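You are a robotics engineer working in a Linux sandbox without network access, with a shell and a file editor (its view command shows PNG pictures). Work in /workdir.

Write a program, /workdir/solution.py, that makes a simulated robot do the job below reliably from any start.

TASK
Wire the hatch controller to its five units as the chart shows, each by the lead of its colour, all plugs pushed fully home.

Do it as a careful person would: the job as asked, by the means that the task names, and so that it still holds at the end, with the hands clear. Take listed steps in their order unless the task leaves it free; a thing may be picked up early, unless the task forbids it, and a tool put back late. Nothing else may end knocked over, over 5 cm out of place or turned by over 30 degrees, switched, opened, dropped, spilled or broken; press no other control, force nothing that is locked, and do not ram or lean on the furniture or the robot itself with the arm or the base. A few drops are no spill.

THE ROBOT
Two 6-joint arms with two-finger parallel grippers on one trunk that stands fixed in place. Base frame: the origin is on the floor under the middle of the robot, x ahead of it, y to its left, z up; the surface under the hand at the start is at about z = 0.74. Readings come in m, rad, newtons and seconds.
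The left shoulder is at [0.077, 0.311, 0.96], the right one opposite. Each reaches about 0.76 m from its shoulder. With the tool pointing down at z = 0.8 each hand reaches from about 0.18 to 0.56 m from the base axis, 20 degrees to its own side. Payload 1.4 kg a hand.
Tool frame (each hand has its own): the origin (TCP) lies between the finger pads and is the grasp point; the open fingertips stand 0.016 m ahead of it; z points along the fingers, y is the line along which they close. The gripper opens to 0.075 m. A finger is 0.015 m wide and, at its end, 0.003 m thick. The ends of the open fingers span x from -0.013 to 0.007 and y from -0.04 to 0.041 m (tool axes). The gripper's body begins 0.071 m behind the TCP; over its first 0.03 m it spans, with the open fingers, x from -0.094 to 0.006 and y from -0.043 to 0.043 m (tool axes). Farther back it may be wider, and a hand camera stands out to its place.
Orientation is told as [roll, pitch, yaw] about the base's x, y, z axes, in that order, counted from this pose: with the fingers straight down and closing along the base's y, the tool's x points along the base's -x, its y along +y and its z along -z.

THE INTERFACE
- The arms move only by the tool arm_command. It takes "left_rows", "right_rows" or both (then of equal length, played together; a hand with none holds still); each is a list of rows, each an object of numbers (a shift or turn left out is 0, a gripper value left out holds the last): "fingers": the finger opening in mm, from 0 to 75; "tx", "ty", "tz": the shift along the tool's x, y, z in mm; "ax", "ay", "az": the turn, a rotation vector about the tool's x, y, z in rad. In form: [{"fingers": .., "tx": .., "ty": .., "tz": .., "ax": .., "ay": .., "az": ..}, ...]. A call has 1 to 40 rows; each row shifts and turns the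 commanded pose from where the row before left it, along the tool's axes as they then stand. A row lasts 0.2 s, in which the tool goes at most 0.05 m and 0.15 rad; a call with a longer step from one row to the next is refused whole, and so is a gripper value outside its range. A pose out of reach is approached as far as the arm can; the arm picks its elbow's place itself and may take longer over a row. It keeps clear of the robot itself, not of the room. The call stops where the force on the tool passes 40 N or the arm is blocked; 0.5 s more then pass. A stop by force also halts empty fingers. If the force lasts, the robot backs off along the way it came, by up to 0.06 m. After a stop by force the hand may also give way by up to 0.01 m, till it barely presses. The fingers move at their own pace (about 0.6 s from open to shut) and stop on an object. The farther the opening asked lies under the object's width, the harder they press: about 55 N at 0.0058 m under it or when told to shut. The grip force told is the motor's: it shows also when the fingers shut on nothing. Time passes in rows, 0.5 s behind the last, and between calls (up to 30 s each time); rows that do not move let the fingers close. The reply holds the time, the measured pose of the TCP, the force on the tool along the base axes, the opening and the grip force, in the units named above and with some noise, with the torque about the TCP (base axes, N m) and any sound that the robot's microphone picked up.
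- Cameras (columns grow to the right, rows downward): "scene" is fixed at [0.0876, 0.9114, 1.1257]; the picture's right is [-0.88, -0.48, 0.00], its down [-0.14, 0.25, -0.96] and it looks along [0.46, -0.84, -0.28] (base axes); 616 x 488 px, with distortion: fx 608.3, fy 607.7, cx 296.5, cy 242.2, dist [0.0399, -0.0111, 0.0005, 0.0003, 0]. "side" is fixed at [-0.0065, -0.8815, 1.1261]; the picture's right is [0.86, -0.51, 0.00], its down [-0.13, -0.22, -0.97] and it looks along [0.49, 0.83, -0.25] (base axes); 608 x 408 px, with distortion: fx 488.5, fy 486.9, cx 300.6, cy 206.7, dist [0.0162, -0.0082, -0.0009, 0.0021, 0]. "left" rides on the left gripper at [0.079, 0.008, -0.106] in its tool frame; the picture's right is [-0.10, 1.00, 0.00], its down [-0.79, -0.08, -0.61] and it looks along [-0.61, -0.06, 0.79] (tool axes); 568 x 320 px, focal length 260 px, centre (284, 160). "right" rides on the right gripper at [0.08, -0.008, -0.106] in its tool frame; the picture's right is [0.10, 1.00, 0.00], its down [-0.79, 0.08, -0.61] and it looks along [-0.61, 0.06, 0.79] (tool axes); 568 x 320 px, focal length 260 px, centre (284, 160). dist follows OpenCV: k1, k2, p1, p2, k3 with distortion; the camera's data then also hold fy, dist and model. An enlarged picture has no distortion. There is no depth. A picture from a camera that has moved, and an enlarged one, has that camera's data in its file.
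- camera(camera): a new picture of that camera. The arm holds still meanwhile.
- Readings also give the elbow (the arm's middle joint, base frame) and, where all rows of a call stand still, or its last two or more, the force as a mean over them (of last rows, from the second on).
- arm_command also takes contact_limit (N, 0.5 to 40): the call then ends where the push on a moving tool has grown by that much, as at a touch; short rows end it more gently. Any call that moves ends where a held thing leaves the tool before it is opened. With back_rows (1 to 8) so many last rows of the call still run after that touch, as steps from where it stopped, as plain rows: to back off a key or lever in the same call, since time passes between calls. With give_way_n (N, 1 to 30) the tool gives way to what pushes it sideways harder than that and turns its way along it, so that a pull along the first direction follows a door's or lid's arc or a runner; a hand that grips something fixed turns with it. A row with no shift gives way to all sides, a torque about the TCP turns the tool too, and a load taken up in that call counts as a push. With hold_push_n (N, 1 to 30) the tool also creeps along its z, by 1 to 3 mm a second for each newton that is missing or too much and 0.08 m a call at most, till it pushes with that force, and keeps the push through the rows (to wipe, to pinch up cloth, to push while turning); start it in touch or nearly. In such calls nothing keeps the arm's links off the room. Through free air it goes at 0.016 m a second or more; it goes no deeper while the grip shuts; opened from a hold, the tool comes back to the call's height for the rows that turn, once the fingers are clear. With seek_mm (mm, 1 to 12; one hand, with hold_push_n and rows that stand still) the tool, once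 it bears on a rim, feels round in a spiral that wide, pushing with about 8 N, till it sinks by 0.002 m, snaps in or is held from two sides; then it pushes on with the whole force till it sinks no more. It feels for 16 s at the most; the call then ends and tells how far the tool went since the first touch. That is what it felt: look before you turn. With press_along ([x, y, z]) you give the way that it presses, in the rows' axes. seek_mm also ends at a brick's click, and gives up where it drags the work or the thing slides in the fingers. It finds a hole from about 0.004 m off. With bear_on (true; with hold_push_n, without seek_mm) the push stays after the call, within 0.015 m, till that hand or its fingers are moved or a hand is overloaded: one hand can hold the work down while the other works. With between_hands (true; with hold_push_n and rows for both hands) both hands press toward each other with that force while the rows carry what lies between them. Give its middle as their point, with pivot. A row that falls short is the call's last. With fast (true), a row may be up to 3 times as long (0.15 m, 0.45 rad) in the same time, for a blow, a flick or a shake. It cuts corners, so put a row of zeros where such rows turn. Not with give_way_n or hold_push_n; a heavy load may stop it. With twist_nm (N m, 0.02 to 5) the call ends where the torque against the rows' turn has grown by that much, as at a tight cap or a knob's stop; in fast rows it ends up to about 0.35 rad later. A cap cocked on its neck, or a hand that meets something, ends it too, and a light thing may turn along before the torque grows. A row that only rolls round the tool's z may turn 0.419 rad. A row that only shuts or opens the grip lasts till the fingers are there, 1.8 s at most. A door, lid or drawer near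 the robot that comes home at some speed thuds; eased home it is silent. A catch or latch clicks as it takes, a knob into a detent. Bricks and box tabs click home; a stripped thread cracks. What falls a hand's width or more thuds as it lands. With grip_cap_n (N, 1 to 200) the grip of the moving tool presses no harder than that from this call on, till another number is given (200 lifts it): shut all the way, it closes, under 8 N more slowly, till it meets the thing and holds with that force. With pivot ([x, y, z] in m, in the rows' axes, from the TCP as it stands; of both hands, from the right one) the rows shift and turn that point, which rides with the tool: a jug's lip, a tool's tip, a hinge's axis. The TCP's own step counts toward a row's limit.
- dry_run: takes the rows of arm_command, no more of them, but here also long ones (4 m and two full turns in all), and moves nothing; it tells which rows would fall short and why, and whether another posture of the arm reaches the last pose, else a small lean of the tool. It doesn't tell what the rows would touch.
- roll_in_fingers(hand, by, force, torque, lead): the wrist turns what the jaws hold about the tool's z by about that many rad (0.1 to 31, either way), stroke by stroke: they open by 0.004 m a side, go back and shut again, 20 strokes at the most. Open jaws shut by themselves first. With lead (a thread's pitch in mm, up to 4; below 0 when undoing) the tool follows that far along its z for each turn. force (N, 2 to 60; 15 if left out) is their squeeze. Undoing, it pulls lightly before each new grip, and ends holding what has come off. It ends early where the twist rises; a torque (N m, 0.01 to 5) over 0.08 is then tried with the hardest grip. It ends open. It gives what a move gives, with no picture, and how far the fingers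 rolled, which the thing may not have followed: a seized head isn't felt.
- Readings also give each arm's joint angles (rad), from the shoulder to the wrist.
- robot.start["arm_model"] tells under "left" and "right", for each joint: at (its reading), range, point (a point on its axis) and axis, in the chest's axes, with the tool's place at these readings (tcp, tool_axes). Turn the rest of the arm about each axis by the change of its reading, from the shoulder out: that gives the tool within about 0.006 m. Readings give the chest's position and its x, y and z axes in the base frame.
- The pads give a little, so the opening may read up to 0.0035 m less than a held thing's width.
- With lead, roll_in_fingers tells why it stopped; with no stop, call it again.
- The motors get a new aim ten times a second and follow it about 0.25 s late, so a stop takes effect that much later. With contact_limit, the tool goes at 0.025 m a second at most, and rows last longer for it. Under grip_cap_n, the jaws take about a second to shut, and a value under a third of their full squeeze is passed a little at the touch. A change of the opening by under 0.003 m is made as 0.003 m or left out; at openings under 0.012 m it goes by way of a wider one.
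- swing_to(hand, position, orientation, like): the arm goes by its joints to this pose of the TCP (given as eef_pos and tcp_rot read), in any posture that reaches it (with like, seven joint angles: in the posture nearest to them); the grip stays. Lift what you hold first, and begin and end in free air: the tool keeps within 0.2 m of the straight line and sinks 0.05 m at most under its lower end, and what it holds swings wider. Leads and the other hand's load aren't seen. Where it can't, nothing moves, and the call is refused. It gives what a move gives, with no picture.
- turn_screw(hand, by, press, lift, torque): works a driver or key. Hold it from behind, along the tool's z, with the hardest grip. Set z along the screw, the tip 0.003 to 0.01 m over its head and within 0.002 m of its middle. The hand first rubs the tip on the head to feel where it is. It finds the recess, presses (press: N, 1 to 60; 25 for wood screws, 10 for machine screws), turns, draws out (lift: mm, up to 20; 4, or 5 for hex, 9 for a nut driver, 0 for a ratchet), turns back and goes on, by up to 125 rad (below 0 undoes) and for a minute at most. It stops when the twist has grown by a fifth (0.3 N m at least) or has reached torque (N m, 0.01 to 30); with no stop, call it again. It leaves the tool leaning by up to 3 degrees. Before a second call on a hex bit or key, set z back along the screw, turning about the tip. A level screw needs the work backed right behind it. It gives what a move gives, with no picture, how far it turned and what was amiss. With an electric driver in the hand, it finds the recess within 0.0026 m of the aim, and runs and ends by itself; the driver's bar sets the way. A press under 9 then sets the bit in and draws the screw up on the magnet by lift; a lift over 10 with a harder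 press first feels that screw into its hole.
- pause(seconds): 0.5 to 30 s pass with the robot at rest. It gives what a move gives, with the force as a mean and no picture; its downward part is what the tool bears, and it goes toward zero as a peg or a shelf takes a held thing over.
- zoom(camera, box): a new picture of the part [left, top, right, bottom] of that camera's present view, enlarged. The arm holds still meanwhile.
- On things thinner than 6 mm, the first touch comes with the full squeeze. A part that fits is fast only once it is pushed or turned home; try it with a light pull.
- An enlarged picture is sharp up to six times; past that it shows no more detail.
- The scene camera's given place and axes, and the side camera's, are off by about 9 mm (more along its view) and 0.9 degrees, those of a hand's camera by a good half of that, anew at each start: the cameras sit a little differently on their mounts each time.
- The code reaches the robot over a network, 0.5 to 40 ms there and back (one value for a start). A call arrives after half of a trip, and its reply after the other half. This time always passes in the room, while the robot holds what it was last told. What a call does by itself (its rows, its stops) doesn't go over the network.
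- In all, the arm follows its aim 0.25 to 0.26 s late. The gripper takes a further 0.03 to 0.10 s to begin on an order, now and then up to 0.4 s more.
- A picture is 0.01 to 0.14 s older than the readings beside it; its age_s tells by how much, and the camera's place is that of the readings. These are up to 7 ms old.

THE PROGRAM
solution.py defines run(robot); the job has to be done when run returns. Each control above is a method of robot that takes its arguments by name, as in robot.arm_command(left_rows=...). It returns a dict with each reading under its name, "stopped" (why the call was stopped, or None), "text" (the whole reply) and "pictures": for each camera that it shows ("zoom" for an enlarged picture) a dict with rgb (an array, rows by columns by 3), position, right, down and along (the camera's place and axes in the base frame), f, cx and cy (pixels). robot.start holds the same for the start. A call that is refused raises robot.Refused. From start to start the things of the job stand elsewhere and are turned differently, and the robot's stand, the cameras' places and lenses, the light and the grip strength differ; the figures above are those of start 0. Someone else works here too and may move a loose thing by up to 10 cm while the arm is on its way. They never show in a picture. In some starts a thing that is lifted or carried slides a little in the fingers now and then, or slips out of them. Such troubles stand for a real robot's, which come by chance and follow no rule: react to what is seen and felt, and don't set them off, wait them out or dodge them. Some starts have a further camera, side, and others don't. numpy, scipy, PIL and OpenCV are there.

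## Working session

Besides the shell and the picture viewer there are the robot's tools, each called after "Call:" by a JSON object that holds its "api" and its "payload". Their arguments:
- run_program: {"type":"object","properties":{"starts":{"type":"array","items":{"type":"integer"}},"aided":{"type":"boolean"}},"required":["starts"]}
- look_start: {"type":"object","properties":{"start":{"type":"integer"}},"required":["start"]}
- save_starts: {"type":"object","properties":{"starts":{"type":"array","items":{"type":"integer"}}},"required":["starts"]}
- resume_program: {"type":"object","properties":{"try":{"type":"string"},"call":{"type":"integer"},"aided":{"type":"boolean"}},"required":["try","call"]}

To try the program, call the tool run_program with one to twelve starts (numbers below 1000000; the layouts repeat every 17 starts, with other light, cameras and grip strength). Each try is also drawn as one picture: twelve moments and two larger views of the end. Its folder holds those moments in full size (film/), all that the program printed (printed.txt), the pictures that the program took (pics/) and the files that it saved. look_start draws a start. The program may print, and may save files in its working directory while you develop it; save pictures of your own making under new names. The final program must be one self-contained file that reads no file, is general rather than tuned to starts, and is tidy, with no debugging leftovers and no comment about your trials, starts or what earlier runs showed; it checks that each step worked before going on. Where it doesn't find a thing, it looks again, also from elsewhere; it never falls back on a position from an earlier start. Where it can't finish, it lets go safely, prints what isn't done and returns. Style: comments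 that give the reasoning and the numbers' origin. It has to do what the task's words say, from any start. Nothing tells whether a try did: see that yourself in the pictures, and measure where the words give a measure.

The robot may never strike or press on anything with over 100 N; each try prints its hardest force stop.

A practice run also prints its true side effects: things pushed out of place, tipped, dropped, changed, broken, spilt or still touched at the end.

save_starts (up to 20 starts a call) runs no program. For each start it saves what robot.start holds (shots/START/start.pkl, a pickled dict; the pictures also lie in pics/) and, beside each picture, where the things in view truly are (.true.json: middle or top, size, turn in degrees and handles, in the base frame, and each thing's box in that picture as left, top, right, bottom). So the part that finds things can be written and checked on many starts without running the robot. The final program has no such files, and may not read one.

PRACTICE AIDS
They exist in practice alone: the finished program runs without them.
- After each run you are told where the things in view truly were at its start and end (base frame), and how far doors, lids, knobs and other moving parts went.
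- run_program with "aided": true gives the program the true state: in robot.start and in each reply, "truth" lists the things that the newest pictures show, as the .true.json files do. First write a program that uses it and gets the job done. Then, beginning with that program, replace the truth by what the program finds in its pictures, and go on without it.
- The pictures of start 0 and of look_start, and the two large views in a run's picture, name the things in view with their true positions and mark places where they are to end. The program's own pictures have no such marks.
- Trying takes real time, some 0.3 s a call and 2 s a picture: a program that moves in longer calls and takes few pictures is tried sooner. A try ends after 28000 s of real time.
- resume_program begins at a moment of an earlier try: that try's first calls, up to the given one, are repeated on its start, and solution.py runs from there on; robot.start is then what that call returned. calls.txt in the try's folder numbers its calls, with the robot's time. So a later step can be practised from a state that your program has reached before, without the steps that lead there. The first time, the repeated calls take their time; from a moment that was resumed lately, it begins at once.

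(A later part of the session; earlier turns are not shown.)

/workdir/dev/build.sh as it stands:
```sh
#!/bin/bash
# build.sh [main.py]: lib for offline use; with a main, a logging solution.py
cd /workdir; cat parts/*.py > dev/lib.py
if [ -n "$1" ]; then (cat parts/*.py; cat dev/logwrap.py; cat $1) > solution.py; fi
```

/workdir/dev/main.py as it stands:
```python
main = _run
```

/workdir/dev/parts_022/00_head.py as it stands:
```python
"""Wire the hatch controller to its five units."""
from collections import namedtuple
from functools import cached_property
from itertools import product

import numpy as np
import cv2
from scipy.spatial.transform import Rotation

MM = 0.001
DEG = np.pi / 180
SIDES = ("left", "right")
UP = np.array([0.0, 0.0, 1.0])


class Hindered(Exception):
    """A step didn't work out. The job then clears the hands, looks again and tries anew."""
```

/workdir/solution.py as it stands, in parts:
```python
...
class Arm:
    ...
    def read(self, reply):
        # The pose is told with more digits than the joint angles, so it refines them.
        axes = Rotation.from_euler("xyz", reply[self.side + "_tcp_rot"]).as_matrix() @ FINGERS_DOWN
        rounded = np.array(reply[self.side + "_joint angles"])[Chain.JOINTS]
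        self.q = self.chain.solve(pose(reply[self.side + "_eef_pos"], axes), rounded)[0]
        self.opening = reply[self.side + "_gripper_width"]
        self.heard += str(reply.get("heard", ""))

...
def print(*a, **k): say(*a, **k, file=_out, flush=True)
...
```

```bash
cd /workdir && cat parts/00_head.py parts/80_job.py
```

```text
"""Wire the hatch controller to its five units.

The joints read some degrees off, while a socket takes a plug from about 1 mm off. So each arm is first
calibrated by sight against the fronts of the boxes, and every later look at them refines that. Then,
socket by socket, a plug is found by its colour and shape, moved to where an arm can take it the right
way round if need be, held by its grip, brought to the hole by sight and pushed till it snaps. At the
end all ten are inspected, and any that isn't home is done again.
"""
from collections import namedtuple
from functools import cached_property
from itertools import product

import numpy as np
import cv2
from scipy.spatial.transform import Rotation

MM = 0.001
DEG = np.pi / 180
SIDES = ("left", "right")
UP = np.array([0.0, 0.0, 1.0])


class Hindered(Exception):
    """A step didn't work out. The job then clears the hands, looks again and tries anew."""


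# ---------------------------------------------------------------- the job

# The wiring chart: each lead's colour and the two sockets that it joins.
WIRING = {"white": ("LAMP", "port 3"), "green": ("SENSOR", "port 2"), "red": ("MOTOR", "port 1"),
          "yellow": ("port 5", "SCREEN"), "blue": ("port 4", "READER")}
# The task leaves the order free. In this one no finished lead comes to lie over the plugs that wait
# in front of the row, and those are gone before yellow and red are brought across from its ends.
ORDER = ("port 4", "LAMP", "port 3", "SENSOR", "port 2", "READER", "SCREEN", "port 5", "MOTOR", "port 1")
LANE = 0.17   # the farthest before the fronts that a plug is laid: still well on the table
# Two plugs that lie side by side have their cable behind them in a loop with this centre and radius.
LOOP_BACK, LOOP_RADIUS = 0.13, 0.095
WAITING = 0.07   # before the fronts, where a plug waits for its turn: its loop is then on the table
# Where the hand cameras look from: x, y outward, z of the TCP, yaw outward and tilt in degrees.
# Parked, the shut fingers hide only the chart.
PARK = (0.22, 0.44, 1.0, -26, 10)
LOOKOUTS = [(0.45, 0.42, 0.95, -12, 5), (0.28, 0.10, 0.96, -10, 0), (0.46, 0.49, 0.92, -55, 5),
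            (0.26, 0.14, 0.90, -30, -15), (0.30, 0.50, 0.96, 30, 0), (0.28, 0.30, 0.96, 0, 0)]
PLAIN_GROUND = [(0.30, 0.42, 0.85, 20, 0), (0.27, 0.36, 0.85, 0, 0), (0.33, 0.48, 0.85, 40, 0),
                (0.28, 0.45, 0.82, -30, 0), (0.30, 0.25, 0.82, 60, 0)]
INSPECTIONS = [(0.40, 0.15, 0.93, 0, 22), (0.40, 0.28, 0.90, 0, 30), (0.40, 0.04, 0.90, 0, 30)]
PANEL_VIEWS = [(0.33, 0.13, 0.92, -8, 35), (0.36, -0.05, 0.86, 0, 30), (0.35, 0.20, 0.86, 15, 45),
               (0.36, 0.24, 0.85, -25, 20), (0.36, 0.33, 0.83, -5, 35)]
Sighting = namedtuple("Sighting", "place share look")   # share: of the plug's outline, that agrees with the picture


def station(arm, x, y, z, yaw, tilt):
    """A pose to look from; tilted further if this arm's wrist doesn't bend enough for it."""
    tools = [tool_pose((x, arm.outward * y, z), arm.outward * yaw * DEG, (tilt + more) * DEG) for more in (0, 4, 8, 12)]
    return max(tools, key=lambda tool: min(arm.slack(tool), 0.1))


def lead_of(name):
    """A socket's plug, the socket at its lead's other end, and 1 if it is the right one of the two, else -1."""
    colour, ends = next(item for item in WIRING.items() if name in item[1])
    other = ends[1 - ends.index(name)]
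    return PLUGS[colour], other, np.sign(SOCKETS[name][0] - SOCKETS[other][0])


class Job:
    def __init__(self, robot):
        self.cal = Calibration(robot.start)
        self.table = Table(self.cal)
        adrift = set()
        self.arms = [Arm(robot, self.table, side, adrift) for side in SIDES]
        self.load = None   # the arm that has taken a plug, the plug, and its pose in the tool's frame
        self.mishaps = []   # the holds of the last tries in a row at which no plug was taken up
        self.shifts = 0     # how often a plug has been laid down on its way to the present socket
        self.checked = set()   # the plugs whose leads are out of the way of those that wait
        self.proud = {}   # the sockets whose plugs the last inspection saw standing out, and by how much
        self.tip = 56 * DEG   # the roll with which a plug that lay on its side is let go

    def survey(self):
        """Calibrate each arm by looks at its own fingertips and, from several sides, at the panel."""
        pictures = []
        for arm in self.arms:
            arm.move(station(arm, *PARK))
        for arm in self.arms:
            for place in PLAIN_GROUND:
                arm.move(station(arm, *place), fingers=60 * MM)
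                if arm.measure_fingertips():
                    break
            found = False
            for place in PANEL_VIEWS:
                arm.move(station(arm, *place), fingers=20 * MM)
                look = arm.look()
                ahead = (self.cal.panel[0, 3], arm.tool[1, 3], self.cal.panel[2, 3])
                row = arm.frame.pixels(carry(inverse(arm.camera), ahead))[1]
                for share in (0.25, 0.75):
                    arm.crop(look, np.array([share * arm.frame.size[0], row]), 2)
                found = found or self.cal.add_first(look) > 0
                if found:
                    pictures.append((look, look.shots[0]))
                    self.cal.add(look)
                    arm.learn(look)
            arm.move(station(arm, *PARK), fingers=0)
            if not found:
                raise Hindered(f"the {arm.side} camera doesn't find the controller")
        self.table.find_chart(pictures)
        trace("panel", self.cal.values[24:27] / MM, self.cal.values[27] / DEG, "chart", self.table.chart, self.cal.fingertips.keys())

    def overlook(self, arm):
        """All that a hand camera sees, in four enlarged pictures that overlap by a plug's length."""
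        look = arm.look()
        shots = [arm.crop(look, arm.frame.size * corner, 1.8) for corner in product((0, 1), repeat=2)]
        arm.learn(look)
        views = [self.table.view(look, shot) for shot in shots]
        self.table.views += views
        return look, views

    def scan(self, arm, plug, found):
        """Add the loose plugs of a lead that an arm sees to those found so far; tells how much of it shows."""
        look, views = self.overlook(arm)
        tried = list(self.table.phantoms)
        for spot in (spot for view in views for spot in thick_spots(view, plug)):
            known = tried + [carry(fit.place, plug.middle) for fit in found if fit.share > 0.75]
            in_reach = norm((spot - arm.chain.points[0])[:2]) < 0.72 and spot[1] * arm.outward > -0.12
            on_table = self.table.across(spot)[0] < 0.29 and not self.table.under_chart(spot)
            if in_reach and on_table and all(norm(spot - other) > 15 * MM for other in known):
                tried.append(spot)
                place, share = recognise(self.table.view(look, arm.enlarge(look, spot, 6)), plug, spot, FLAT)
                if place is not None:
                    # A plug that lies up on a cable seems up to 42 mm from where another camera saw it.
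                    apart = [norm(carry(place - fit.place, plug.middle)) / (11 * MM if fit.look is look else 42 * MM)
                             for fit in found]
                    same = [found.pop(int(np.argmin(apart)))] if min(apart, default=1) < 1 else []
                    found.append(max(same + [Sighting(place, share, look)], key=lambda fit: fit.share))
        return sum(view.lead(plug.colour).sum() for view in views)

    def find(self, plug, count):
        """The poses of a lead's loose plugs. Looks from other places too while some are missing."""
        table = self.table
        found = [Sighting(place, 1.0, None) for colour, place in table.sightings.items() if colour == plug.colour]
        table.views, table.sightings = [], {}
        seen = {arm: self.scan(arm, plug, found) for arm in self.arms}
        for pair in zip(LOOKOUTS[::2], LOOKOUTS[1::2]):
            for arm in sorted(self.arms, key=seen.get, reverse=True):
                for lookout in pair:
                    if len(found) < count:
                        trace("LOOKOUT", arm.side, lookout)
                        arm.travel(station(arm, *lookout))
                        self.scan(arm, plug, found)
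                self.park(arm)
        if not found:
            table.phantoms = []
            raise Hindered(f"no loose {plug.colour} plug is to be seen")
        trace("FOUND", plug.colour, *[where(self, place) + "%.2f" % share for place, share, _ in found], truth(self, plug))
        return [unrolled(fit.place) for fit in sorted(found, key=lambda fit: -fit.share)[:count]]

    def park(self, arm):
        if distance(arm.tool, station(arm, *PARK)) > 0.03:
            lift(arm)
            arm.travel(station(arm, *PARK))
            arm.set_fingers(0)

    def pluggers(self, name):
        """The arms that can push a plug into a socket, the nearer first. The elbow must stay bent."""
        tool = self.cal.socket(name) @ holding(lead_of(name)[0], PLUGGING_HOLDS[0][0])
        unused = {arm: arm.chain.postures(tool)[1] for arm in self.arms}
        arms = sorted(self.arms, key=unused.get, reverse=True)
        return [arm for arm in arms if arm is arms[0] or unused[arm] > 36 * MM]

    def places_to_lay(self, plug, mate):
        """Poses on the table in front of the row and beside it, and what cables near them cost."""
        cell = 3 * MM
        depth, right = np.meshgrid(np.arange(-0.12, LANE + 0.05, cell), np.arange(-0.52, 0.52, cell))
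        ground = self.table.spot(depth, right, 2.5 * MM)
        taken = np.any([cables(self.table.views, ground + height * MM * UP, plug) for height in (0, 8, 16)], axis=0)
        for name in self.table.home:   # from a socket, a cable runs straight and high for 0.1 m
            taken |= (np.abs(right - SOCKETS[name][0] * MM) < cell) & (depth < 0.1)
        if mate is not None:
            taken |= norm(ground - carry(mate, plug.middle)) < 25 * MM
        room = cv2.distanceTransform((~taken).astype(np.uint8), cv2.DIST_L2, 0) * cell
        ground, room, depth = (a[::5, ::5] for a in (ground, room, depth))
        fit = (depth < LANE + 5 * MM) & (np.abs(ground[..., 1]) < 0.48) & (self.table.clearance(ground) > 50 * MM)
        turns = np.array([level_pose((0, 0, 0), yaw) @ pose(-plug.middle) for yaw in np.arange(0, 360, 10) * DEG])
        places = np.tile(turns, (fit.sum(), 1, 1, 1))
        places[..., :3, 3] += ground[fit][:, None] + (plug.height / 2 - 2.5 * MM) * UP
        crowding = 8 * np.maximum(35 * MM - room[fit], 0)
        return places.reshape(-1, 4, 4), np.repeat(crowding, len(turns))

    def staging_cost(self, name, mate, goals):
        """How ill places suit a plug that is then to be taken to its socket, counted as a distance (m)."""
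        plug, other, _ = lead_of(name)
        middles = (goals @ np.r_[plug.middle, 1])[:, :3]
        depth, right = self.table.across(middles)
        apart = np.zeros(len(goals)) if mate is None else right - self.right_of(mate)
        too_short = False
        if self.behind(mate):   # only a tow to about the middle brings that one round the row's end
            way = np.sign(self.right_of(mate))
            apart, too_short = np.full(len(goals), -way), way * right > 0.03
        # A lead is a springy U. It turns a plug that is let go to within 30 degrees of pointing away
        # from its mate by about 160 degrees for each metre that lies between them.
        sprung = -160 * DEG * np.clip(apart, -0.36, 0.36)
        laid = wrap(tool_yaw(goals) - sprung)
        swing = Rotation.from_rotvec((np.clip(laid, -30 * DEG, 30 * DEG) / 2 - laid)[:, None] * UP).as_matrix()
        rests = goals.copy()
        rests[:, :3, :3] = swing @ goals[:, :3, :3]
        rests[:, :3, 3] = middles - rests[:, :3, :3] @ plug.middle
        slack = np.max([arm.slack(rests @ holding(plug, PLUGGING_HOLDS[0][0])) for arm in self.pluggers(name)], axis=0)
        # Laid over 60 degrees from there, it twists the cable, which may throw either plug on its side.
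        twist = 0.025 * np.abs(laid) + 0.4 * np.maximum(np.abs(laid) - 60 * DEG, 0)
        cost = (0.15 * np.clip(0.5 - slack, 0, 0.8) + twist
                + 0.3 * np.abs(depth - 0.11) + 0.1 * np.abs(right - SOCKETS[name][0] * MM))
        return cost + too_short + (other in self.table.home) * 3 * np.maximum(np.hypot(depth, apart) - 0.34, 0)

    def best_move(self, plug, place, goals, costs):
        """The cheapest of the goals to which a hand can take a plug: (cost, arm, holds, goal), or None."""
        best = None
        order = np.argsort(costs)
        goals, costs = goals[order], costs[order]
        for (rank, holds), arm in product(enumerate(MOVING_HOLDS), self.arms):
            handicap = rank * MM + 0.1 * self.mishaps.count(holds)
            cheaper = costs + handicap < (best[0] if best else np.inf)
            hold = choose_hold(arm, plug, place, holds) if cheaper.any() else None
            if hold:
                # A hand that went the long way round would put a whole twist into the cable.
                tools = goals @ holding(plug, hold)
                turned = np.abs(tool_yaw(tools) - tool_yaw(place @ holding(plug, hold)))
                open_to = np.flatnonzero(cheaper & (turned < 100 * DEG))
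                first = first_possible(arm, tools[open_to], 30 * MM, 0.16)
                if first is not None:
                    best = costs[open_to[first]] + handicap, arm, holds, goals[open_to[first]]
        return best

    def pick_up(self, arm, plug, place, holds):
        self.mishaps.append(holds)
        held = take(arm, plug, place, holds)
        self.load, self.mishaps = (arm, plug, held), []
        if held_on_its_side(arm, plug):
            raise Hindered(f"the {plug.colour} plug lies on its side and has to be tipped over")
        return held

    def right_of(self, place):
        return self.table.across(place[:3, 3])[1]

    def behind(self, place):
        """Whether there is a plug that would catch on the row if it were dragged straight to the middle."""
        if place is None:
            return False
        depth, right = self.table.across(place[:3, 3])
        return depth < -5 * MM or depth < 0.08 and abs(right) > ROW_END

    def shift(self, plug, place, mate, move):
        cost, arm, holds, goal = move
        trace("SHIFT", plug.colour, arm.side, where(self, place), "->", where(self, goal), round(cost, 3), show(holds[0]))
        held = self.pick_up(arm, plug, place, holds)
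        if self.behind(mate):
            tow(arm, held, mate, goal)
        lay_down(arm, plug, held, goal)

    def move_toward(self, plug, place, mate, right):
        """The move that lays a plug to wait about so far to the right, pointing at the row; or None."""
        goals, costs = self.places_to_lay(plug, mate)
        off = norm((goals[:, :3, 3] - self.table.spot(WAITING, right))[:, :2] * (0.5, 1))
        near = off < 30 * MM
        return self.best_move(plug, place, goals[near], (costs + 2 * off + 0.05 * np.abs(tool_yaw(goals)))[near])

    def make_room(self, name, mate, right):
        """Move the leads that have their turn while a plug waits from where its loop will lie; tells if any did.

        Drawn out from under that loop, they would drag it along.
        """
        _, other, end = lead_of(name)
        meanwhile = {lead_of(later)[0] for later in ORDER[ORDER.index(name) + 1:ORDER.index(other)]}
        unchecked = [plug for plug in PLUGS.values() if plug in meanwhile - self.checked]
        for plug in unchecked:
            self.checked.add(plug)
            places = self.find(plug, 2)
            loop = np.mean([self.right_of(place @ pose((-LOOP_BACK, 0, 0))) for place in places])
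            if not -end * self.right_of(mate) < -end * loop < -end * right + LOOP_RADIUS + 30 * MM:
                continue
            for rank, farther in enumerate((0.205, 0.14)):   # its far plug first, so that the lead doesn't cross
                places = sorted(self.find(plug, 2) if rank else places, key=lambda place: end * self.right_of(place))
                move = self.move_toward(plug, places[-rank], places[rank - 1], right - end * farther)
                if move:
                    attempt(self.shift, plug, places[-rank], places[rank - 1], move)
                    self.clear_hands()
        return bool(unchecked)

    def set_aside(self, name, place, mate):
        """Move the mate of the plug that goes to a socket if it can't wait where it lies; tells if there was need."""
        plug, _, end = lead_of(name)
        depth, right = self.table.across(mate[:3, 3])
        # On the far side of the socket it would be buried under its own cable or the next leads.
        beyond = end * (SOCKETS[name][0] * MM - right)
        # A loop that hangs over the table's edge would pull it down once the other plug is carried off.
        hanging = depth > LANE and norm((mate - place)[:3, 3]) < 0.2
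        if beyond > 35 * MM and not hanging:
            return False
        right = SOCKETS[name][0] * MM - end * max(beyond, 60 * MM)
        if self.make_room(name, mate, right):
            return True
        move = self.move_toward(plug, mate, place, right)
        if move:
            self.shift(plug, mate, place, move)
        return bool(move)

    def centre_loop(self, arm, held, name):
        """Carry the second plug of a lead with a short span on toward the first, before it is plugged in.

        Else the slack would stay on the side that it came from, and stand up before the other ports.
        """
        plug, other, _ = lead_of(name)
        span = (SOCKETS[other][0] - SOCKETS[name][0]) * MM
        past = self.cal.socket(name) @ pose((-0.07, -0.6 * span, CARRY - SOCKET_HEIGHT))
        if other in self.table.home and abs(span) < 0.12 and arm.reach(past @ inverse(held), SPARE) is not None:
            bring(arm, plug, held, past)

    def advance(self, name):
        """Look, and do the next thing toward having a socket's plug home."""
        plug, other, end = lead_of(name)
        places = self.find(plug, 1 if other in self.table.home else 2)
        # The right plug goes to the right socket, so that the cable doesn't cross itself. A lead from
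        # behind the row makes a half turn on its way, which exchanges its sides.
        towed = len(places) > 1 and all(map(self.behind, places))
        places.sort(key=lambda place: end * self.right_of(place), reverse=not towed)
        if len(places) > 1 and not towed and len(self.mishaps) < 2 and self.set_aside(name, *places):
            return
        unseen = places[0] if other not in self.table.home and self.behind(places[0]) else None   # then it is near
        for place, mate in zip(places, places[::-1] if len(places) > 1 else [unseen]):
            if not self.behind(mate) and len(self.mishaps) % 3 < 2:
                # The more often laying it down hasn't turned it far enough, the more askew the hand may come.
                for holds, arm in product(PLUGGING_HOLDS[:3 + 2 * self.shifts], self.pluggers(name)):
                    if choose_hold(arm, plug, place, holds):
                        trace("PLUG", name, plug.colour, arm.side, where(self, place), show(holds[0]))
                        held = self.pick_up(arm, plug, place, holds)
                        self.centre_loop(arm, held, name)
                        return plug_in(arm, plug, held, name)
            goals, costs = self.places_to_lay(plug, mate)
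            costs += self.staging_cost(name, self.cal.socket(other) if other in self.table.home else mate, goals)
            move = self.best_move(plug, place, goals, costs)
            if move:
                self.shifts += 1
                return self.shift(plug, place, mate, move)
        raise Hindered(f"the {plug.colour} plug lies where no hand can take it")

    def put_back(self):
        """Lay a plug that a hand still holds on the nearest free ground, flat if it was on its side."""
        arm, plug, held = self.load
        arm.anchor()
        if not (arm.shutting and has_grip(arm, plug)):
            return
        place = arm.tool @ held
        if abs(self.table.across(place[:3, 3])[0]) < 25 * MM and place[2, 3] > self.cal.table + 25 * MM:
            arm.move(pose(-25 * MM * place[:3, 0]) @ arm.tool, step=0.01, touching=True)   # out of a socket
        goals, costs = self.places_to_lay(plug, None)
        costs += norm((goals - place)[:, :3, 3]) + 0.1 * np.abs(wrap(tool_yaw(goals) - heading(place)))
        if held_on_its_side(arm, plug):
            # It topples from 40 degrees on. Should the cable's twist throw it back, the other way is next.
            goals, self.tip = goals @ pose(axes=turn((self.tip, 0, 0))), -self.tip
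        goals = goals[np.argsort(costs)]
        first = first_possible(arm, goals @ inverse(held), 30 * MM, SPARE)
        if first is None:
            raise Hindered(f"there is no place for the {plug.colour} plug")
        trace("PUTBACK", where(self, place), "->", where(self, goals[first]), round(goals[first][2, 1], 2))
        lay_down(arm, plug, held, goals[first])

    def clear_hands(self):
        if self.load:
            persist(self.put_back)
            self.load = None
        for arm in self.arms:
            if arm.shutting and arm.opening > 1.5 * MM:
                persist(arm.set_fingers, min(arm.opening + 2 * LEEWAY, 75 * MM))
            persist(self.park, arm)

    def inspect(self):
        """Look at the plugs that were pushed home: strike those that are gone, and note those that stand out."""
        shorts = dict.fromkeys(self.table.home, np.inf)
        for place, arm in product(INSPECTIONS, self.arms):
            near = [name for name in ORDER if shorts.get(name, 0) > HOME and self.pluggers(name)[0] is arm]
            if near:
                arm.travel(station(arm, *place))
                look = arm.look_at_panel()
                arm.learn(look)
                for name in near:
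                    shorts[name] = min(shorts[name], standing_out(arm, look, lead_of(name)[0], name))
                self.park(arm)
        self.table.home = {name for name, short in shorts.items() if short < np.inf}
        self.proud = {name: shorts[name] for name in ORDER if HOME < shorts.get(name, 0) < np.inf}

    def wire(self):
        """Plug in, inspect, and mend what the inspection finds; four rounds at most."""
        for _ in range(4):
            for name, short in self.proud.items():
                attempt(reseat, self.pluggers(name)[0], lead_of(name)[0], name, short)
                self.clear_hands()
            for name in ORDER:
                self.mishaps, self.shifts, self.table.sightings, self.table.phantoms = [], 0, {}, []
                for _ in range(9):
                    if name not in self.table.home:
                        checkpoint(self, name)
                        attempt(self.advance, name)
                        self.clear_hands()
            checkpoint(self, "inspect")
            attempt(self.inspect)
            self.clear_hands()
            if not self.left_to_do():
                break

    def left_to_do(self):
        return [name for name in ORDER if name not in self.table.home or name in self.proud]


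def attempt(step, *arguments):
    """Run a step and tell whether it worked. A picture that no model can be fitted to hinders it too."""
    try:
        step(*arguments)
        return True
    except (Hindered, ValueError, cv2.error) as trouble:
        print(f"Trying anew: {trouble}.")
        return False


def persist(step, *arguments):
    return any(attempt(step, *arguments) for _ in range(3))


def run(robot):
    job = Job(robot)
    if persist(job.survey):
        job.wire()
    missing = [f"{lead_of(name)[0].colour} in {name}" for name in job.left_to_do()]
    print("Not done: " + ", ".join(missing) + "." if missing else "Done: all ten plugs are seen to be home.")
```

```bash
cd /workdir && cat parts/60_grip.py parts/70_plugging.py
```

```text
# ---------------------------------------------------------------- taking up and laying down a plug

PAD = np.array([1.0, 0, 12.5]) * MM   # where a fingertip that is down on the table meets a grip's side
# The fingers lean toward the nose by tilt, or toward the cable if backward, and meet the grip back
# from its face. They may come askew, to swing the camera clear of a box; the plug turns as they shut.
Hold = namedtuple("Hold", "backward tilt back skew")
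SKEWS = np.array([0, 12, -12, 24, -24, 36, -36, 48, -48]) * DEG
# To plug in, the fingers must lean and keep back far enough to pass under the boxes' upper edges.
PLUGGING_HOLDS = [[Hold(False, tilt * DEG, back * MM, skew) for back in (16, 19, 22, 14) for tilt in (35, 39, 31)]
                  for skew in SKEWS]
MOVING_HOLDS = [[Hold(backward, tilt * DEG, back * MM, skew) for back in (14, 19, 9, 23, 5)]
                for skew in SKEWS for tilt in (10, 0, 20, 28, -12, 35, 41, -24) for backward in (False, True)]
HOVER = 50 * MM     # over a plug, from where the hand camera sees it between the fingers
LEEWAY = 5 * MM     # between each open finger and the grip
FOOTING = 10 * MM   # beside a grip: the leeway, a fingertip's 3 mm, and 2 mm by which the hand may miss
GAPS = np.arange(1, 40, 2) * MM   # beside a grip, where cables are looked for
CARRY = 70 * MM     # over the table: above the plugs that are home and their cables, yet no height to fall from
SPARE = 0.12        # rad that a plan keeps to the joints' limits, for what a closer look will change


def holding(plug, hold, shut=True):
    """The tool's pose in the plug's frame; the fingers end 0.5 mm over the plug's underside."""
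    tool = tool_pose((0, 0, 0), np.pi * hold.backward + (0 if shut else hold.skew), hold.tilt)
    lowest = carry(tool, np.array([(6, 0, 17), (-1, 0, 17)]) * MM)[:, 2].min()
    return pose((-hold.back, 0, 0.5 * MM - plug.height / 2) - np.r_[carry(tool, PAD)[:2], lowest]) @ tool


def opening_for(plug, hold):
    return plug.width + 2 * LEEWAY + (plug.grip + 8 * MM) * abs(np.sin(hold.skew))


def cables_beside(table, plug, place, back):
    """On a grip's left and right, for each of the GAPS, the share of a fingertip's room that other leads seem to fill.

    It goes by the last close look: along the plug, that shows the gaps well but not the heights.
    """
    points = [[[(x * MM - back, way * (plug.width / 2 + gap), z * MM - plug.height / 2)
                for x in range(-6, 7, 3) for z in (2, 6, 10)] for gap in GAPS] for way in (1, -1)]
    return cables(table.views[-1:], carry(place, points), plug).mean(axis=-1)


def first_possible(arm, tools, opening, spare):
    """The index of the first of the tool poses that the arm can come down to from straight above, or None."""
    for i in np.flatnonzero(np.minimum(arm.slack(tools), arm.slack(raised(tools, CARRY))) > spare):
        way = [raised(tools[i], height) for height in np.linspace(0, CARRY, 5)]
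        if (all(arm.reach(tool, spare) is not None for tool in (way[0], way[-1]))
                and arm.clearance(way, opening) > 40 * MM * spare):
            return i
    return None


def choose_hold(arm, plug, place, holds, spare=SPARE):
    tools = place @ np.array([holding(plug, hold, False) for hold in holds])
    first = first_possible(arm, tools, opening_for(plug, holds[0]), spare)
    return None if first is None else holds[first]


def look_closely(arm, plug, expected):
    """Where a plug lies, by the camera of the hand over it. Its roll is left out: the fingers undo that."""
    table, look, spot = arm.table, arm.look_at_panel(), carry(expected, plug.middle)
    arm.learn(look)
    view = table.view(look, arm.enlarge(look, spot, 3))
    place, share, count = fit_loose_plug(plug, expected, view, LYING, (5, 3, 2, 1, 0.6))
    trace("close", plug.colour, round(share, 2), count, six(inverse(expected) @ place), view=view, plug=plug, place=place)
    if share < 0.85 or count < 50:
        spots = [spot] + [other for other in thick_spots(view, plug) if 8 * MM < norm(other - spot) < 35 * MM]
        fits = [(place, share)] if share > 0.55 and count > 50 else []
        place, _ = max(fits + [recognise(view, plug, other, LYING) for other in spots], key=lambda fit: fit[1])
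    table.views.append(view)
    if place is None:
        table.sightings.clear()
        table.phantoms.append(spot)
        raise Hindered(f"the {plug.colour} plug isn't where it seemed to be")
    table.sightings = {plug.colour: place}
    return unrolled(place)


def come_down(arm, goal, place):
    """Lower the open fingers round the grip of the plug at a place; tells whether they got there.

    A joint that sticks leaves the hand some millimetres off. Then it comes down anew, aiming off the other way.
    """
    aim, allowed = goal, np.array([3, 2.5, 2]) * MM
    for attempts_left in (2, 1, 0):
        arm.move(aim, step=SLOW, touching=True)
        error = (arm.tool - goal)[:3, 3]
        trace("down", error @ place[:3, :3] / MM)
        worst = np.max(np.abs(error @ place[:3, :3]) / allowed)
        if worst < 1 or worst > 3 or not attempts_left:   # over 3, a finger stands on something
            return worst < 1.7
        aim = pose(-0.25 * error) @ aim   # going up and down frees the joint, which mends the rest
        arm.move(raised(aim, HOVER / 4), step=SLOW)


def push_off_cables(arm, plug, place, hold):
    """Push a plug away from another lead that runs along it; gives its new pose, or None if it wasn't moved.

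    Fingers that shut there would pinch that lead too, unnoticed, and then tear it from its sockets.
    """
    covered = cables_beside(arm.table, plug, place, hold.back) > 0.3
    left, right = np.where(covered, GAPS, GAPS[-1]).min(axis=1)
    aside = (left - right) / 2
    moved = place @ pose((0, aside, 0))
    trace("gaps", left / MM, right / MM)
    if min(left, right) > FOOTING or abs(aside) < 4 * MM or arm.table.across(moved[:3, 3])[0] > TABLE_EDGE - 40 * MM:
        return None
    # 7 mm over the table, an open finger clears the thickest cable and still meets the flattest grip.
    stroke = aside + np.sign(aside) * (arm.opening - plug.width) / 2
    start, end = (raised(place @ pose((0, y, 0)) @ holding(plug, hold, False), 6.5 * MM) for y in (0, stroke))
    arm.move(start, end, step=SLOW, touching=True)
    arm.table.sightings.clear()
    return moved


def shut_on(arm, plug, place, hold):
    """Come down and grip; gives the plug's pose in the tool's frame, or None with the fingers open again."""
    goal, opening = place @ holding(plug, hold, False), arm.opening
    if come_down(arm, goal, place):
        arm.table.sightings.clear()
        arm.relax()
        arm.set_fingers(0)
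        trace("width", (arm.opening - plug.width) / MM)
        if has_grip(arm, plug):
            held = inverse(holding(plug, hold))   # the fingers have centred the plug and turned it their way
            held[[0, 2], 3] += (inverse(arm.tool) @ goal)[[0, 2], 3]
            return held
        arm.set_fingers(opening)
    return None


def take(arm, plug, place, holds):
    """Shut the fingers on a plug's grip, where the least cable is; gives its pose in the tool's frame."""
    hold = choose_hold(arm, plug, place, holds) or holds[0]
    arm.travel(raised(place @ holding(plug, hold, False), HOVER), fingers=opening_for(plug, hold))
    for may_push in (True, True, True, False, False):
        first = look_closely(arm, plug, place)
        cable = {h.back: cables_beside(arm.table, plug, first, h.back)[:, GAPS < FOOTING].mean() for h in holds}
        hold = choose_hold(arm, plug, first, sorted(holds, key=lambda h: round(cable[h.back], 1)), 0.08)
        if hold is None:
            break
        trace("hold", show(hold), {round(b / MM): round(float(c), 2) for b, c in sorted(cable.items())})
        relative = holding(plug, hold, False)
        arm.travel(raised(first @ relative, HOVER / 2), step=STEADY)
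        place = look_closely(arm, plug, first)
        if norm((first - place)[:3, 3]) < LEEWAY:   # else one of the looks erred, or the plug has been moved
            if may_push and (moved := push_off_cables(arm, plug, place, hold)) is not None:
                place = moved
            elif (held := shut_on(arm, plug, place, hold)) is not None:
                return held
            else:
                holds = [other for other in holds if other.back != hold.back]
        arm.move(raised(place @ relative, HOVER), step=STEADY)
    raise Hindered(f"the fingers get no clean hold of the {plug.colour} plug")


def has_grip(arm, plug):
    """The pads give by up to 3.5 mm; a cable alone reads 5 mm at most, one beside the grip 3 mm more than it."""
    return any(-3.5 * MM < arm.opening - size < 0.8 * MM for size in (plug.width, plug.height))


def held_on_its_side(arm, plug):
    """Whether the fingers, whose pads mostly give 1 mm, span a flat plug's height rather than its width."""
    return not plug.round and arm.opening + MM < (plug.width + plug.height) / 2


def lift(arm):
    rise = arm.cal.table + CARRY - carry(arm.tool, PAD)[2]
    if rise > 5 * MM:
        arm.move(raised(arm.tool, rise), step=STEADY)


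def bring(arm, plug, held, goal):
    """Carry the held plug to over a goal."""
    lift(arm)
    arm.travel(raised(goal, arm.cal.table + CARRY - goal[2, 3]) @ inverse(held), step=0.028)
    if not has_grip(arm, plug):
        raise Hindered(f"the {plug.colour} plug has slipped out")


def lay_down(arm, plug, held, goal):
    bring(arm, plug, held, goal)
    arm.learn(arm.look_at_panel())
    tool, opening = goal @ inverse(held), arm.opening + 2 * LEEWAY
    lowest = min(goal[2, 3] - plug.height / 2, carry(tool, hand_points(opening))[:, 2].min())
    tool = raised(tool, arm.cal.table + MM - lowest)
    arm.move(raised(tool, 10 * MM), tool, step=STEADY, touching=True)
    arm.set_fingers(opening)
    if abs(goal[2, 1]) > 0.5:   # a plug that is tipped out lies on the lower finger till that is drawn away
        arm.move(pose(30 * MM * goal[:3, 2]) @ tool)


# A cable droops from about 80 mm behind a held plug's face, and is taut at 0.4 m from there to the
# other plug. Held 0.34 m high, it leaves that plug's weight on the table, so that it doesn't swing,
# yet draws it along only 0.21 m behind and tail up, so that it climbs over other cables.
DROOP, TOW_HEIGHT, TRAIL = 80 * MM, 0.34, 0.21
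TOW_LANE = 0.19   # before the fronts: outside the finished leads


def aloft(arm, held, point, roll):
    """The tool pose that holds the cable as near to a point as it can, pitched as little as the wrist needs."""
    base = arm.chain.points[0]
    radius = norm((point - base)[:2])
    for nudge, pitch in product(sorted(np.arange(-0.2, 0.21, 0.02), key=abs), np.arange(0, 91, 6) * DEG):
        target = position = point + (point - base) * (1, 1, 0) * nudge / radius
        for _ in range(4):
            tool = (level_pose(position, np.arctan2(*(position - base)[1::-1]))
                    @ pose(axes=turn((0, -pitch, 0))) @ tool_pose((0, 0, 0), roll, 0))
            position = position + target - carry(tool @ held, (-DROOP, 0, 0))
        if norm((tool[:3, 3] - base)[:2]) > 0.17 and arm.reach(tool, SPARE) is not None:
            return tool
    raise Hindered("the arm can't hold the lead high enough")


def tow(arm, held, mate, goal):
    """Draw the held plug's mate round the end of the row and along its front, to a lead's length from the goal."""
    table = arm.table
    (depth, _), (right, goal_right) = table.across([mate[:3, 3], goal[:3, 3]])
    way = np.sign(right)
    first_roll, last_roll = arm.roll(arm.tool), arm.roll(goal @ inverse(held))
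    wide, lane_roll = way * (ROW_END + TRAIL), np.clip(last_roll, -1.3, 1.3)
    corners = [(*table.across(arm.tool[:3, 3]), TOW_HEIGHT - 0.05, first_roll)]
    if abs(right) < ROW_END + 60 * MM:
        corners.append((depth + 0.04, wide, TOW_HEIGHT, first_roll))
    corners.append((TABLE_EDGE, wide, TOW_HEIGHT, lane_roll))
    lane = np.linspace(wide, goal_right + way * (0.38 - TRAIL), 5)[1:]
    corners += [(TOW_LANE, along, TOW_HEIGHT, lane_roll) for along in lane]
    # It comes down over the lane, so that the slack falls away from the row.
    corners.append((TOW_LANE, goal_right + way * 0.06, 0.14, last_roll))
    lift(arm)
    arm.travel(*[aloft(arm, held, table.spot(*corner), roll) for *corner, roll in corners], step=0.028)


# ---------------------------------------------------------------- plugging in

# Doubt of a held plug's pose: the fingers fix its side position, yaw and roll, but it can slide and pitch.
HELD = (1.5 * MM, 0.5 * MM, 0.8 * MM, 0.6 * DEG, 3.5 * DEG, 1.2 * DEG)
# Doubt of the pose of a plug in a socket: only its depth is open.
SEATED = (5 * MM, 0.3 * MM, 0.2 * MM, 0.6 * DEG, 0.6 * DEG, 0.6 * DEG)
# Pushes (N): one that only seats the nose, one that drives it some way in if it has found the hole,
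# and those that send it home. Push fits need up to 24 N; the arm stops at a reading of 40 N.
TOUCH, PROBE, HOME_PUSHES = 5, 13, (24, 28, 32)
HOME = 0.9 * MM   # three times the error of a plug's depth as it is seen; the latch takes within about 1 mm


def measure_held(arm, plug, held):
    """The plug's pose in the tool's frame, by sight. It may have slid or pitched between the pads."""
    look, expected, pad = arm.look(False), arm.tool @ held, carry(inverse(held), PAD)
    shot = arm.enlarge(look, carry(expected, plug.middle), 4)
    view = View(shot, arm.camera, np.zeros(shot.grey.shape, np.uint8), arm.cal.table)
    slides = [pose(pad + (along * MM, 0, down * MM), turn((0, pitch * DEG, 0))) @ pose(-pad)
              for pitch, along, down in product((0, -16, 16), (0, -5, 5), (0, -3))]
    fits = [fit_plug(plug, expected @ slide, view, HELD, edge_test=any_contrast) for slide in slides]
    slid, contrast, _ = max(fits, key=lambda fit: fit[1])
    place, share, count = fit_plug(plug, expected, view, HELD)
    other = fit_plug(plug, slid, view, HELD, (1, 0.6))
    if contrast > 1.1 * fits[0][1] and other[1] > 1.1 * share:   # either test alone is misled by the fingers' shadow
        place, share, count = other
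    trace("held", plug.colour, six(inverse(expected) @ place), round(share, 2), count, arm.opening / MM, view=view, plug=plug, place=place, tool=arm.tool, held=held, opening=arm.opening)
    return inverse(arm.tool) @ place


def nose_offset(arm, plug, held, name):
    """Where the tip of the held plug is in the socket's frame, by sight of the panel."""
    look = arm.look_at_panel()
    if not arm.cal.place(look):
        raise Hindered(f"the surroundings of {name} are not to be seen")
    return carry(inverse(arm.cal.socket(name)) @ arm.cal.tool(look) @ held, (plug.nose, 0, 0))


def push(arm, name, force, advance):
    """Push along the socket's axis, following the plug by advance, and ease off.

    The joints are springs, so a force is commanded as the aims that it would take.
    """
    socket, start = arm.cal.socket(name), arm.tool
    rising = np.linspace(0, 1, 7)[1:]
    course = [(share, TOUCH + (force - TOUCH) * share) for share in rising] + [(1, force)] * 3
    course += [(1, force + (TOUCH - force) * share) for share in rising[1::2]]
    try:
        arm.send([arm.strained(pose(socket[:3, 0] * advance * share) @ start, socket[:3, 3], socket[:3, 0] * load)
                  for share, load in course])
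    except Hindered:   # a hard push on a plug that is home can count as blocked; what follows checks on it
        arm.anchor()


def enter(arm, plug, held, name):
    """Bring the nose into the hole; gives the plug's pose in the hand and how deep the nose is."""
    def facing(gap):
        return arm.cal.socket(name) @ pose((-plug.nose - gap, *(offset - drift))) @ inverse(held)

    offset, drift = np.zeros((2, 2))
    arm.move(facing(30 * MM), step=STEADY)
    # The holes take a nose from about 1 mm off, and the arm comes in within 0.7 mm on average. So if
    # the nose meets the front, the same aim is tried again before its neighbours.
    for offset in np.array([(0, 0)] * 3 + [(0, 1.5), (0, -1.5), (1.2, 0), (-1.2, 0), (0, 3)]) * MM:
        arm.learn(arm.look_at_panel())
        held = measure_held(arm, plug, held)
        if arm.clearance([facing(-plug.nose)], arm.opening) < 0:
            raise Hindered(f"the {plug.colour} plug has slid too far in the fingers")
        # A slow, steady approach keeps every joint sliding; small corrections would stick and jump.
        arm.move(facing(12 * MM), step=SLOW)
        arm.learn(arm.look_at_panel())
        arm.move(facing(3 * MM), step=SLOW)
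        before = nose_offset(arm, plug, held, name)
        if norm(before - (-3 * MM, *(offset - drift))) > 10 * MM:   # friction leaves half of that at most
            raise Hindered(f"something holds the {plug.colour} plug back")
        arm.move(facing(-5 * MM), step=SLOW, touching=True)
        socket = arm.cal.socket(name)
        arm.send([arm.strained(arm.tool, socket[:3, 3], socket[:3, 0] * TOUCH)])
        touched = nose_offset(arm, plug, held, name)
        push(arm, name, PROBE, 2 * MM)
        probed = nose_offset(arm, plug, held, name)
        trace("enter", name, (offset - drift) / MM, before / MM, touched / MM, probed / MM, arm.heard)
        gone_in = probed[0] > 4.5 * MM or probed[0] > max(touched[0] + 1.3 * MM, 1.5 * MM)
        if gone_in and norm(probed[1:]) < 4.5 * MM:   # farther off, the plug has only given way in the fingers
            return held, probed[0]
        drift += 0.35 * (before[1:] - offset)
        arm.move(pose(-10 * MM * socket[:3, 0]) @ arm.tool, facing(24 * MM), step=0.01)
    raise Hindered(f"the {plug.colour} plug doesn't go into {name}")


def standing_out(arm, look, plug, name):
    """How far the plug in a socket stands out from home, at its worse edge; infinite if none is seen there."""
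    socket = arm.cal.socket(name)
    middle = carry(socket, plug.middle)
    shot = arm.enlarge(look, middle, min(norm(arm.camera[:3, 3] - middle) / 0.04, 6))
    view = arm.table.view(look, shot, blocks=[])
    place, share, count = fit_plug(plug, socket, view, SEATED, (5, 3, 2, 1, 0.6))
    trace("seated", name, six(inverse(socket) @ place), round(share, 2), count, view=view, plug=plug, place=place)
    edges = carry(inverse(socket) @ place, [(0, way * plug.width / 2, 0) for way in (-1, 1)])
    shade = 1.2 * MM * (plug.colour == "white")   # before a light box, a white plug's shaded end is lost
    return -edges[:, 0].min() - shade if share > 0.35 and count > 30 else np.inf


def latched(arm):
    return arm.heard.rfind("snap") > arm.heard.rfind("pop")


def push_home(arm, plug, held, name, depth):
    """Push a plug whose nose is so deep in its socket ever harder, till it snaps; gives the depth reached."""
    for force in HOME_PUSHES:
        if not latched(arm):
            push(arm, name, force, max(plug.nose - depth, 0))
            depth = plug.nose if latched(arm) else nose_offset(arm, plug, held, name)[0]
            trace("push" if latched(arm) else "NOSNAP", force, (depth - plug.nose) / MM, arm.heard)
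    arm.relax()
    return depth


def let_go(arm, plug, name):
    """Leave a plug in its socket and look at it from above; gives how far it stands out."""
    arm.set_fingers(plug.width + 2 * LEEWAY)
    arm.move(pose((-3 * MM, 0, HOVER)) @ arm.tool, step=STEADY)
    look = arm.look_at_panel()
    arm.learn(look)
    short = standing_out(arm, look, plug, name)
    if short == np.inf and not latched(arm):
        arm.table.home.discard(name)
        raise Hindered(f"the {plug.colour} plug hasn't stayed in {name}")
    arm.table.home.add(name)
    return short


def reseat(arm, plug, name, short):
    """Take a plug that stands out of its socket anew, which frees it of the hand's strain, and push again."""
    trace("RESEAT", name, short / MM)
    place, hold = arm.cal.socket(name) @ pose((-short, 0, 0)), PLUGGING_HOLDS[0][0]
    arm.travel(raised(place @ holding(plug, hold), HOVER), fingers=opening_for(plug, hold))
    arm.move(raised(arm.tool, -HOVER / 2), step=STEADY)
    arm.learn(arm.look_at_panel())
    arm.heard = ""
    held = shut_on(arm, plug, place, hold)
    if held is not None:
        push_home(arm, plug, held, name, plug.nose - short)
    let_go(arm, plug, name)


def plug_in(arm, plug, held, name):
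    """Push the held plug home, let go of it and see that it stays."""
    bring(arm, plug, held, arm.cal.socket(name) @ pose((-plug.nose - 30 * MM, 0, 0)))
    arm.heard = ""
    held, depth = enter(arm, plug, held, name)
    if push_home(arm, plug, held, name, depth) < plug.nose - 2.5 * MM:   # let go, it would fall out
        raise Hindered(f"the {plug.colour} plug sticks in {name}")
    short = let_go(arm, plug, name)
    if not latched(arm) or 2 * HOME < short < np.inf:   # the snap is surer than the sight
        reseat(arm, plug, name, short)
```

```bash
cd /workdir && dev/build.sh dev/main.py && dev/py <<< 'from t_mock import go; go(1)' 2>&1 | tail -30
```

```text
(no output)
```

```bash
cd /workdir && cat dev/t_mock.py | head -40; cat dev/main.py; cat dev/py | head -5; python3 -c "import ast;ast.parse(open('solution.py').read());print('ok')"
```

```text
from mock import *
def go(seed,starts=range(17),full=False):
    pan=pickle.load(open('/workdir/dev/panels.pkl','rb'))
    for st in starts:
        t=time.time(); n,out,rows=simulate(st,pan[st],seed*100+st)
        out=[o for i,o in enumerate(out) if o not in out[:i] or o[0]=='P']
        if full: print(st,n,rows,'%.0fs'%(time.time()-t),' '.join(o for o in out if o[2] in full or o[0]=='!'))
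        elif n<10 or any(o[0]=='!' for o in out): print(seed,st,n,' '.join(o for i,o in enumerate(out) if o[0]=='!' or (i+1<len(out) and out[i+1][0]=='!')))
main = _run
#!/bin/bash
# py: run stdin with "from an import *"
(echo "import sys; sys.path.insert(0,\"/workdir/dev\"); from an import *"; cat) > /tmp/_p.py; cd /workdir; python /tmp/_p.py "$@"
ok
```

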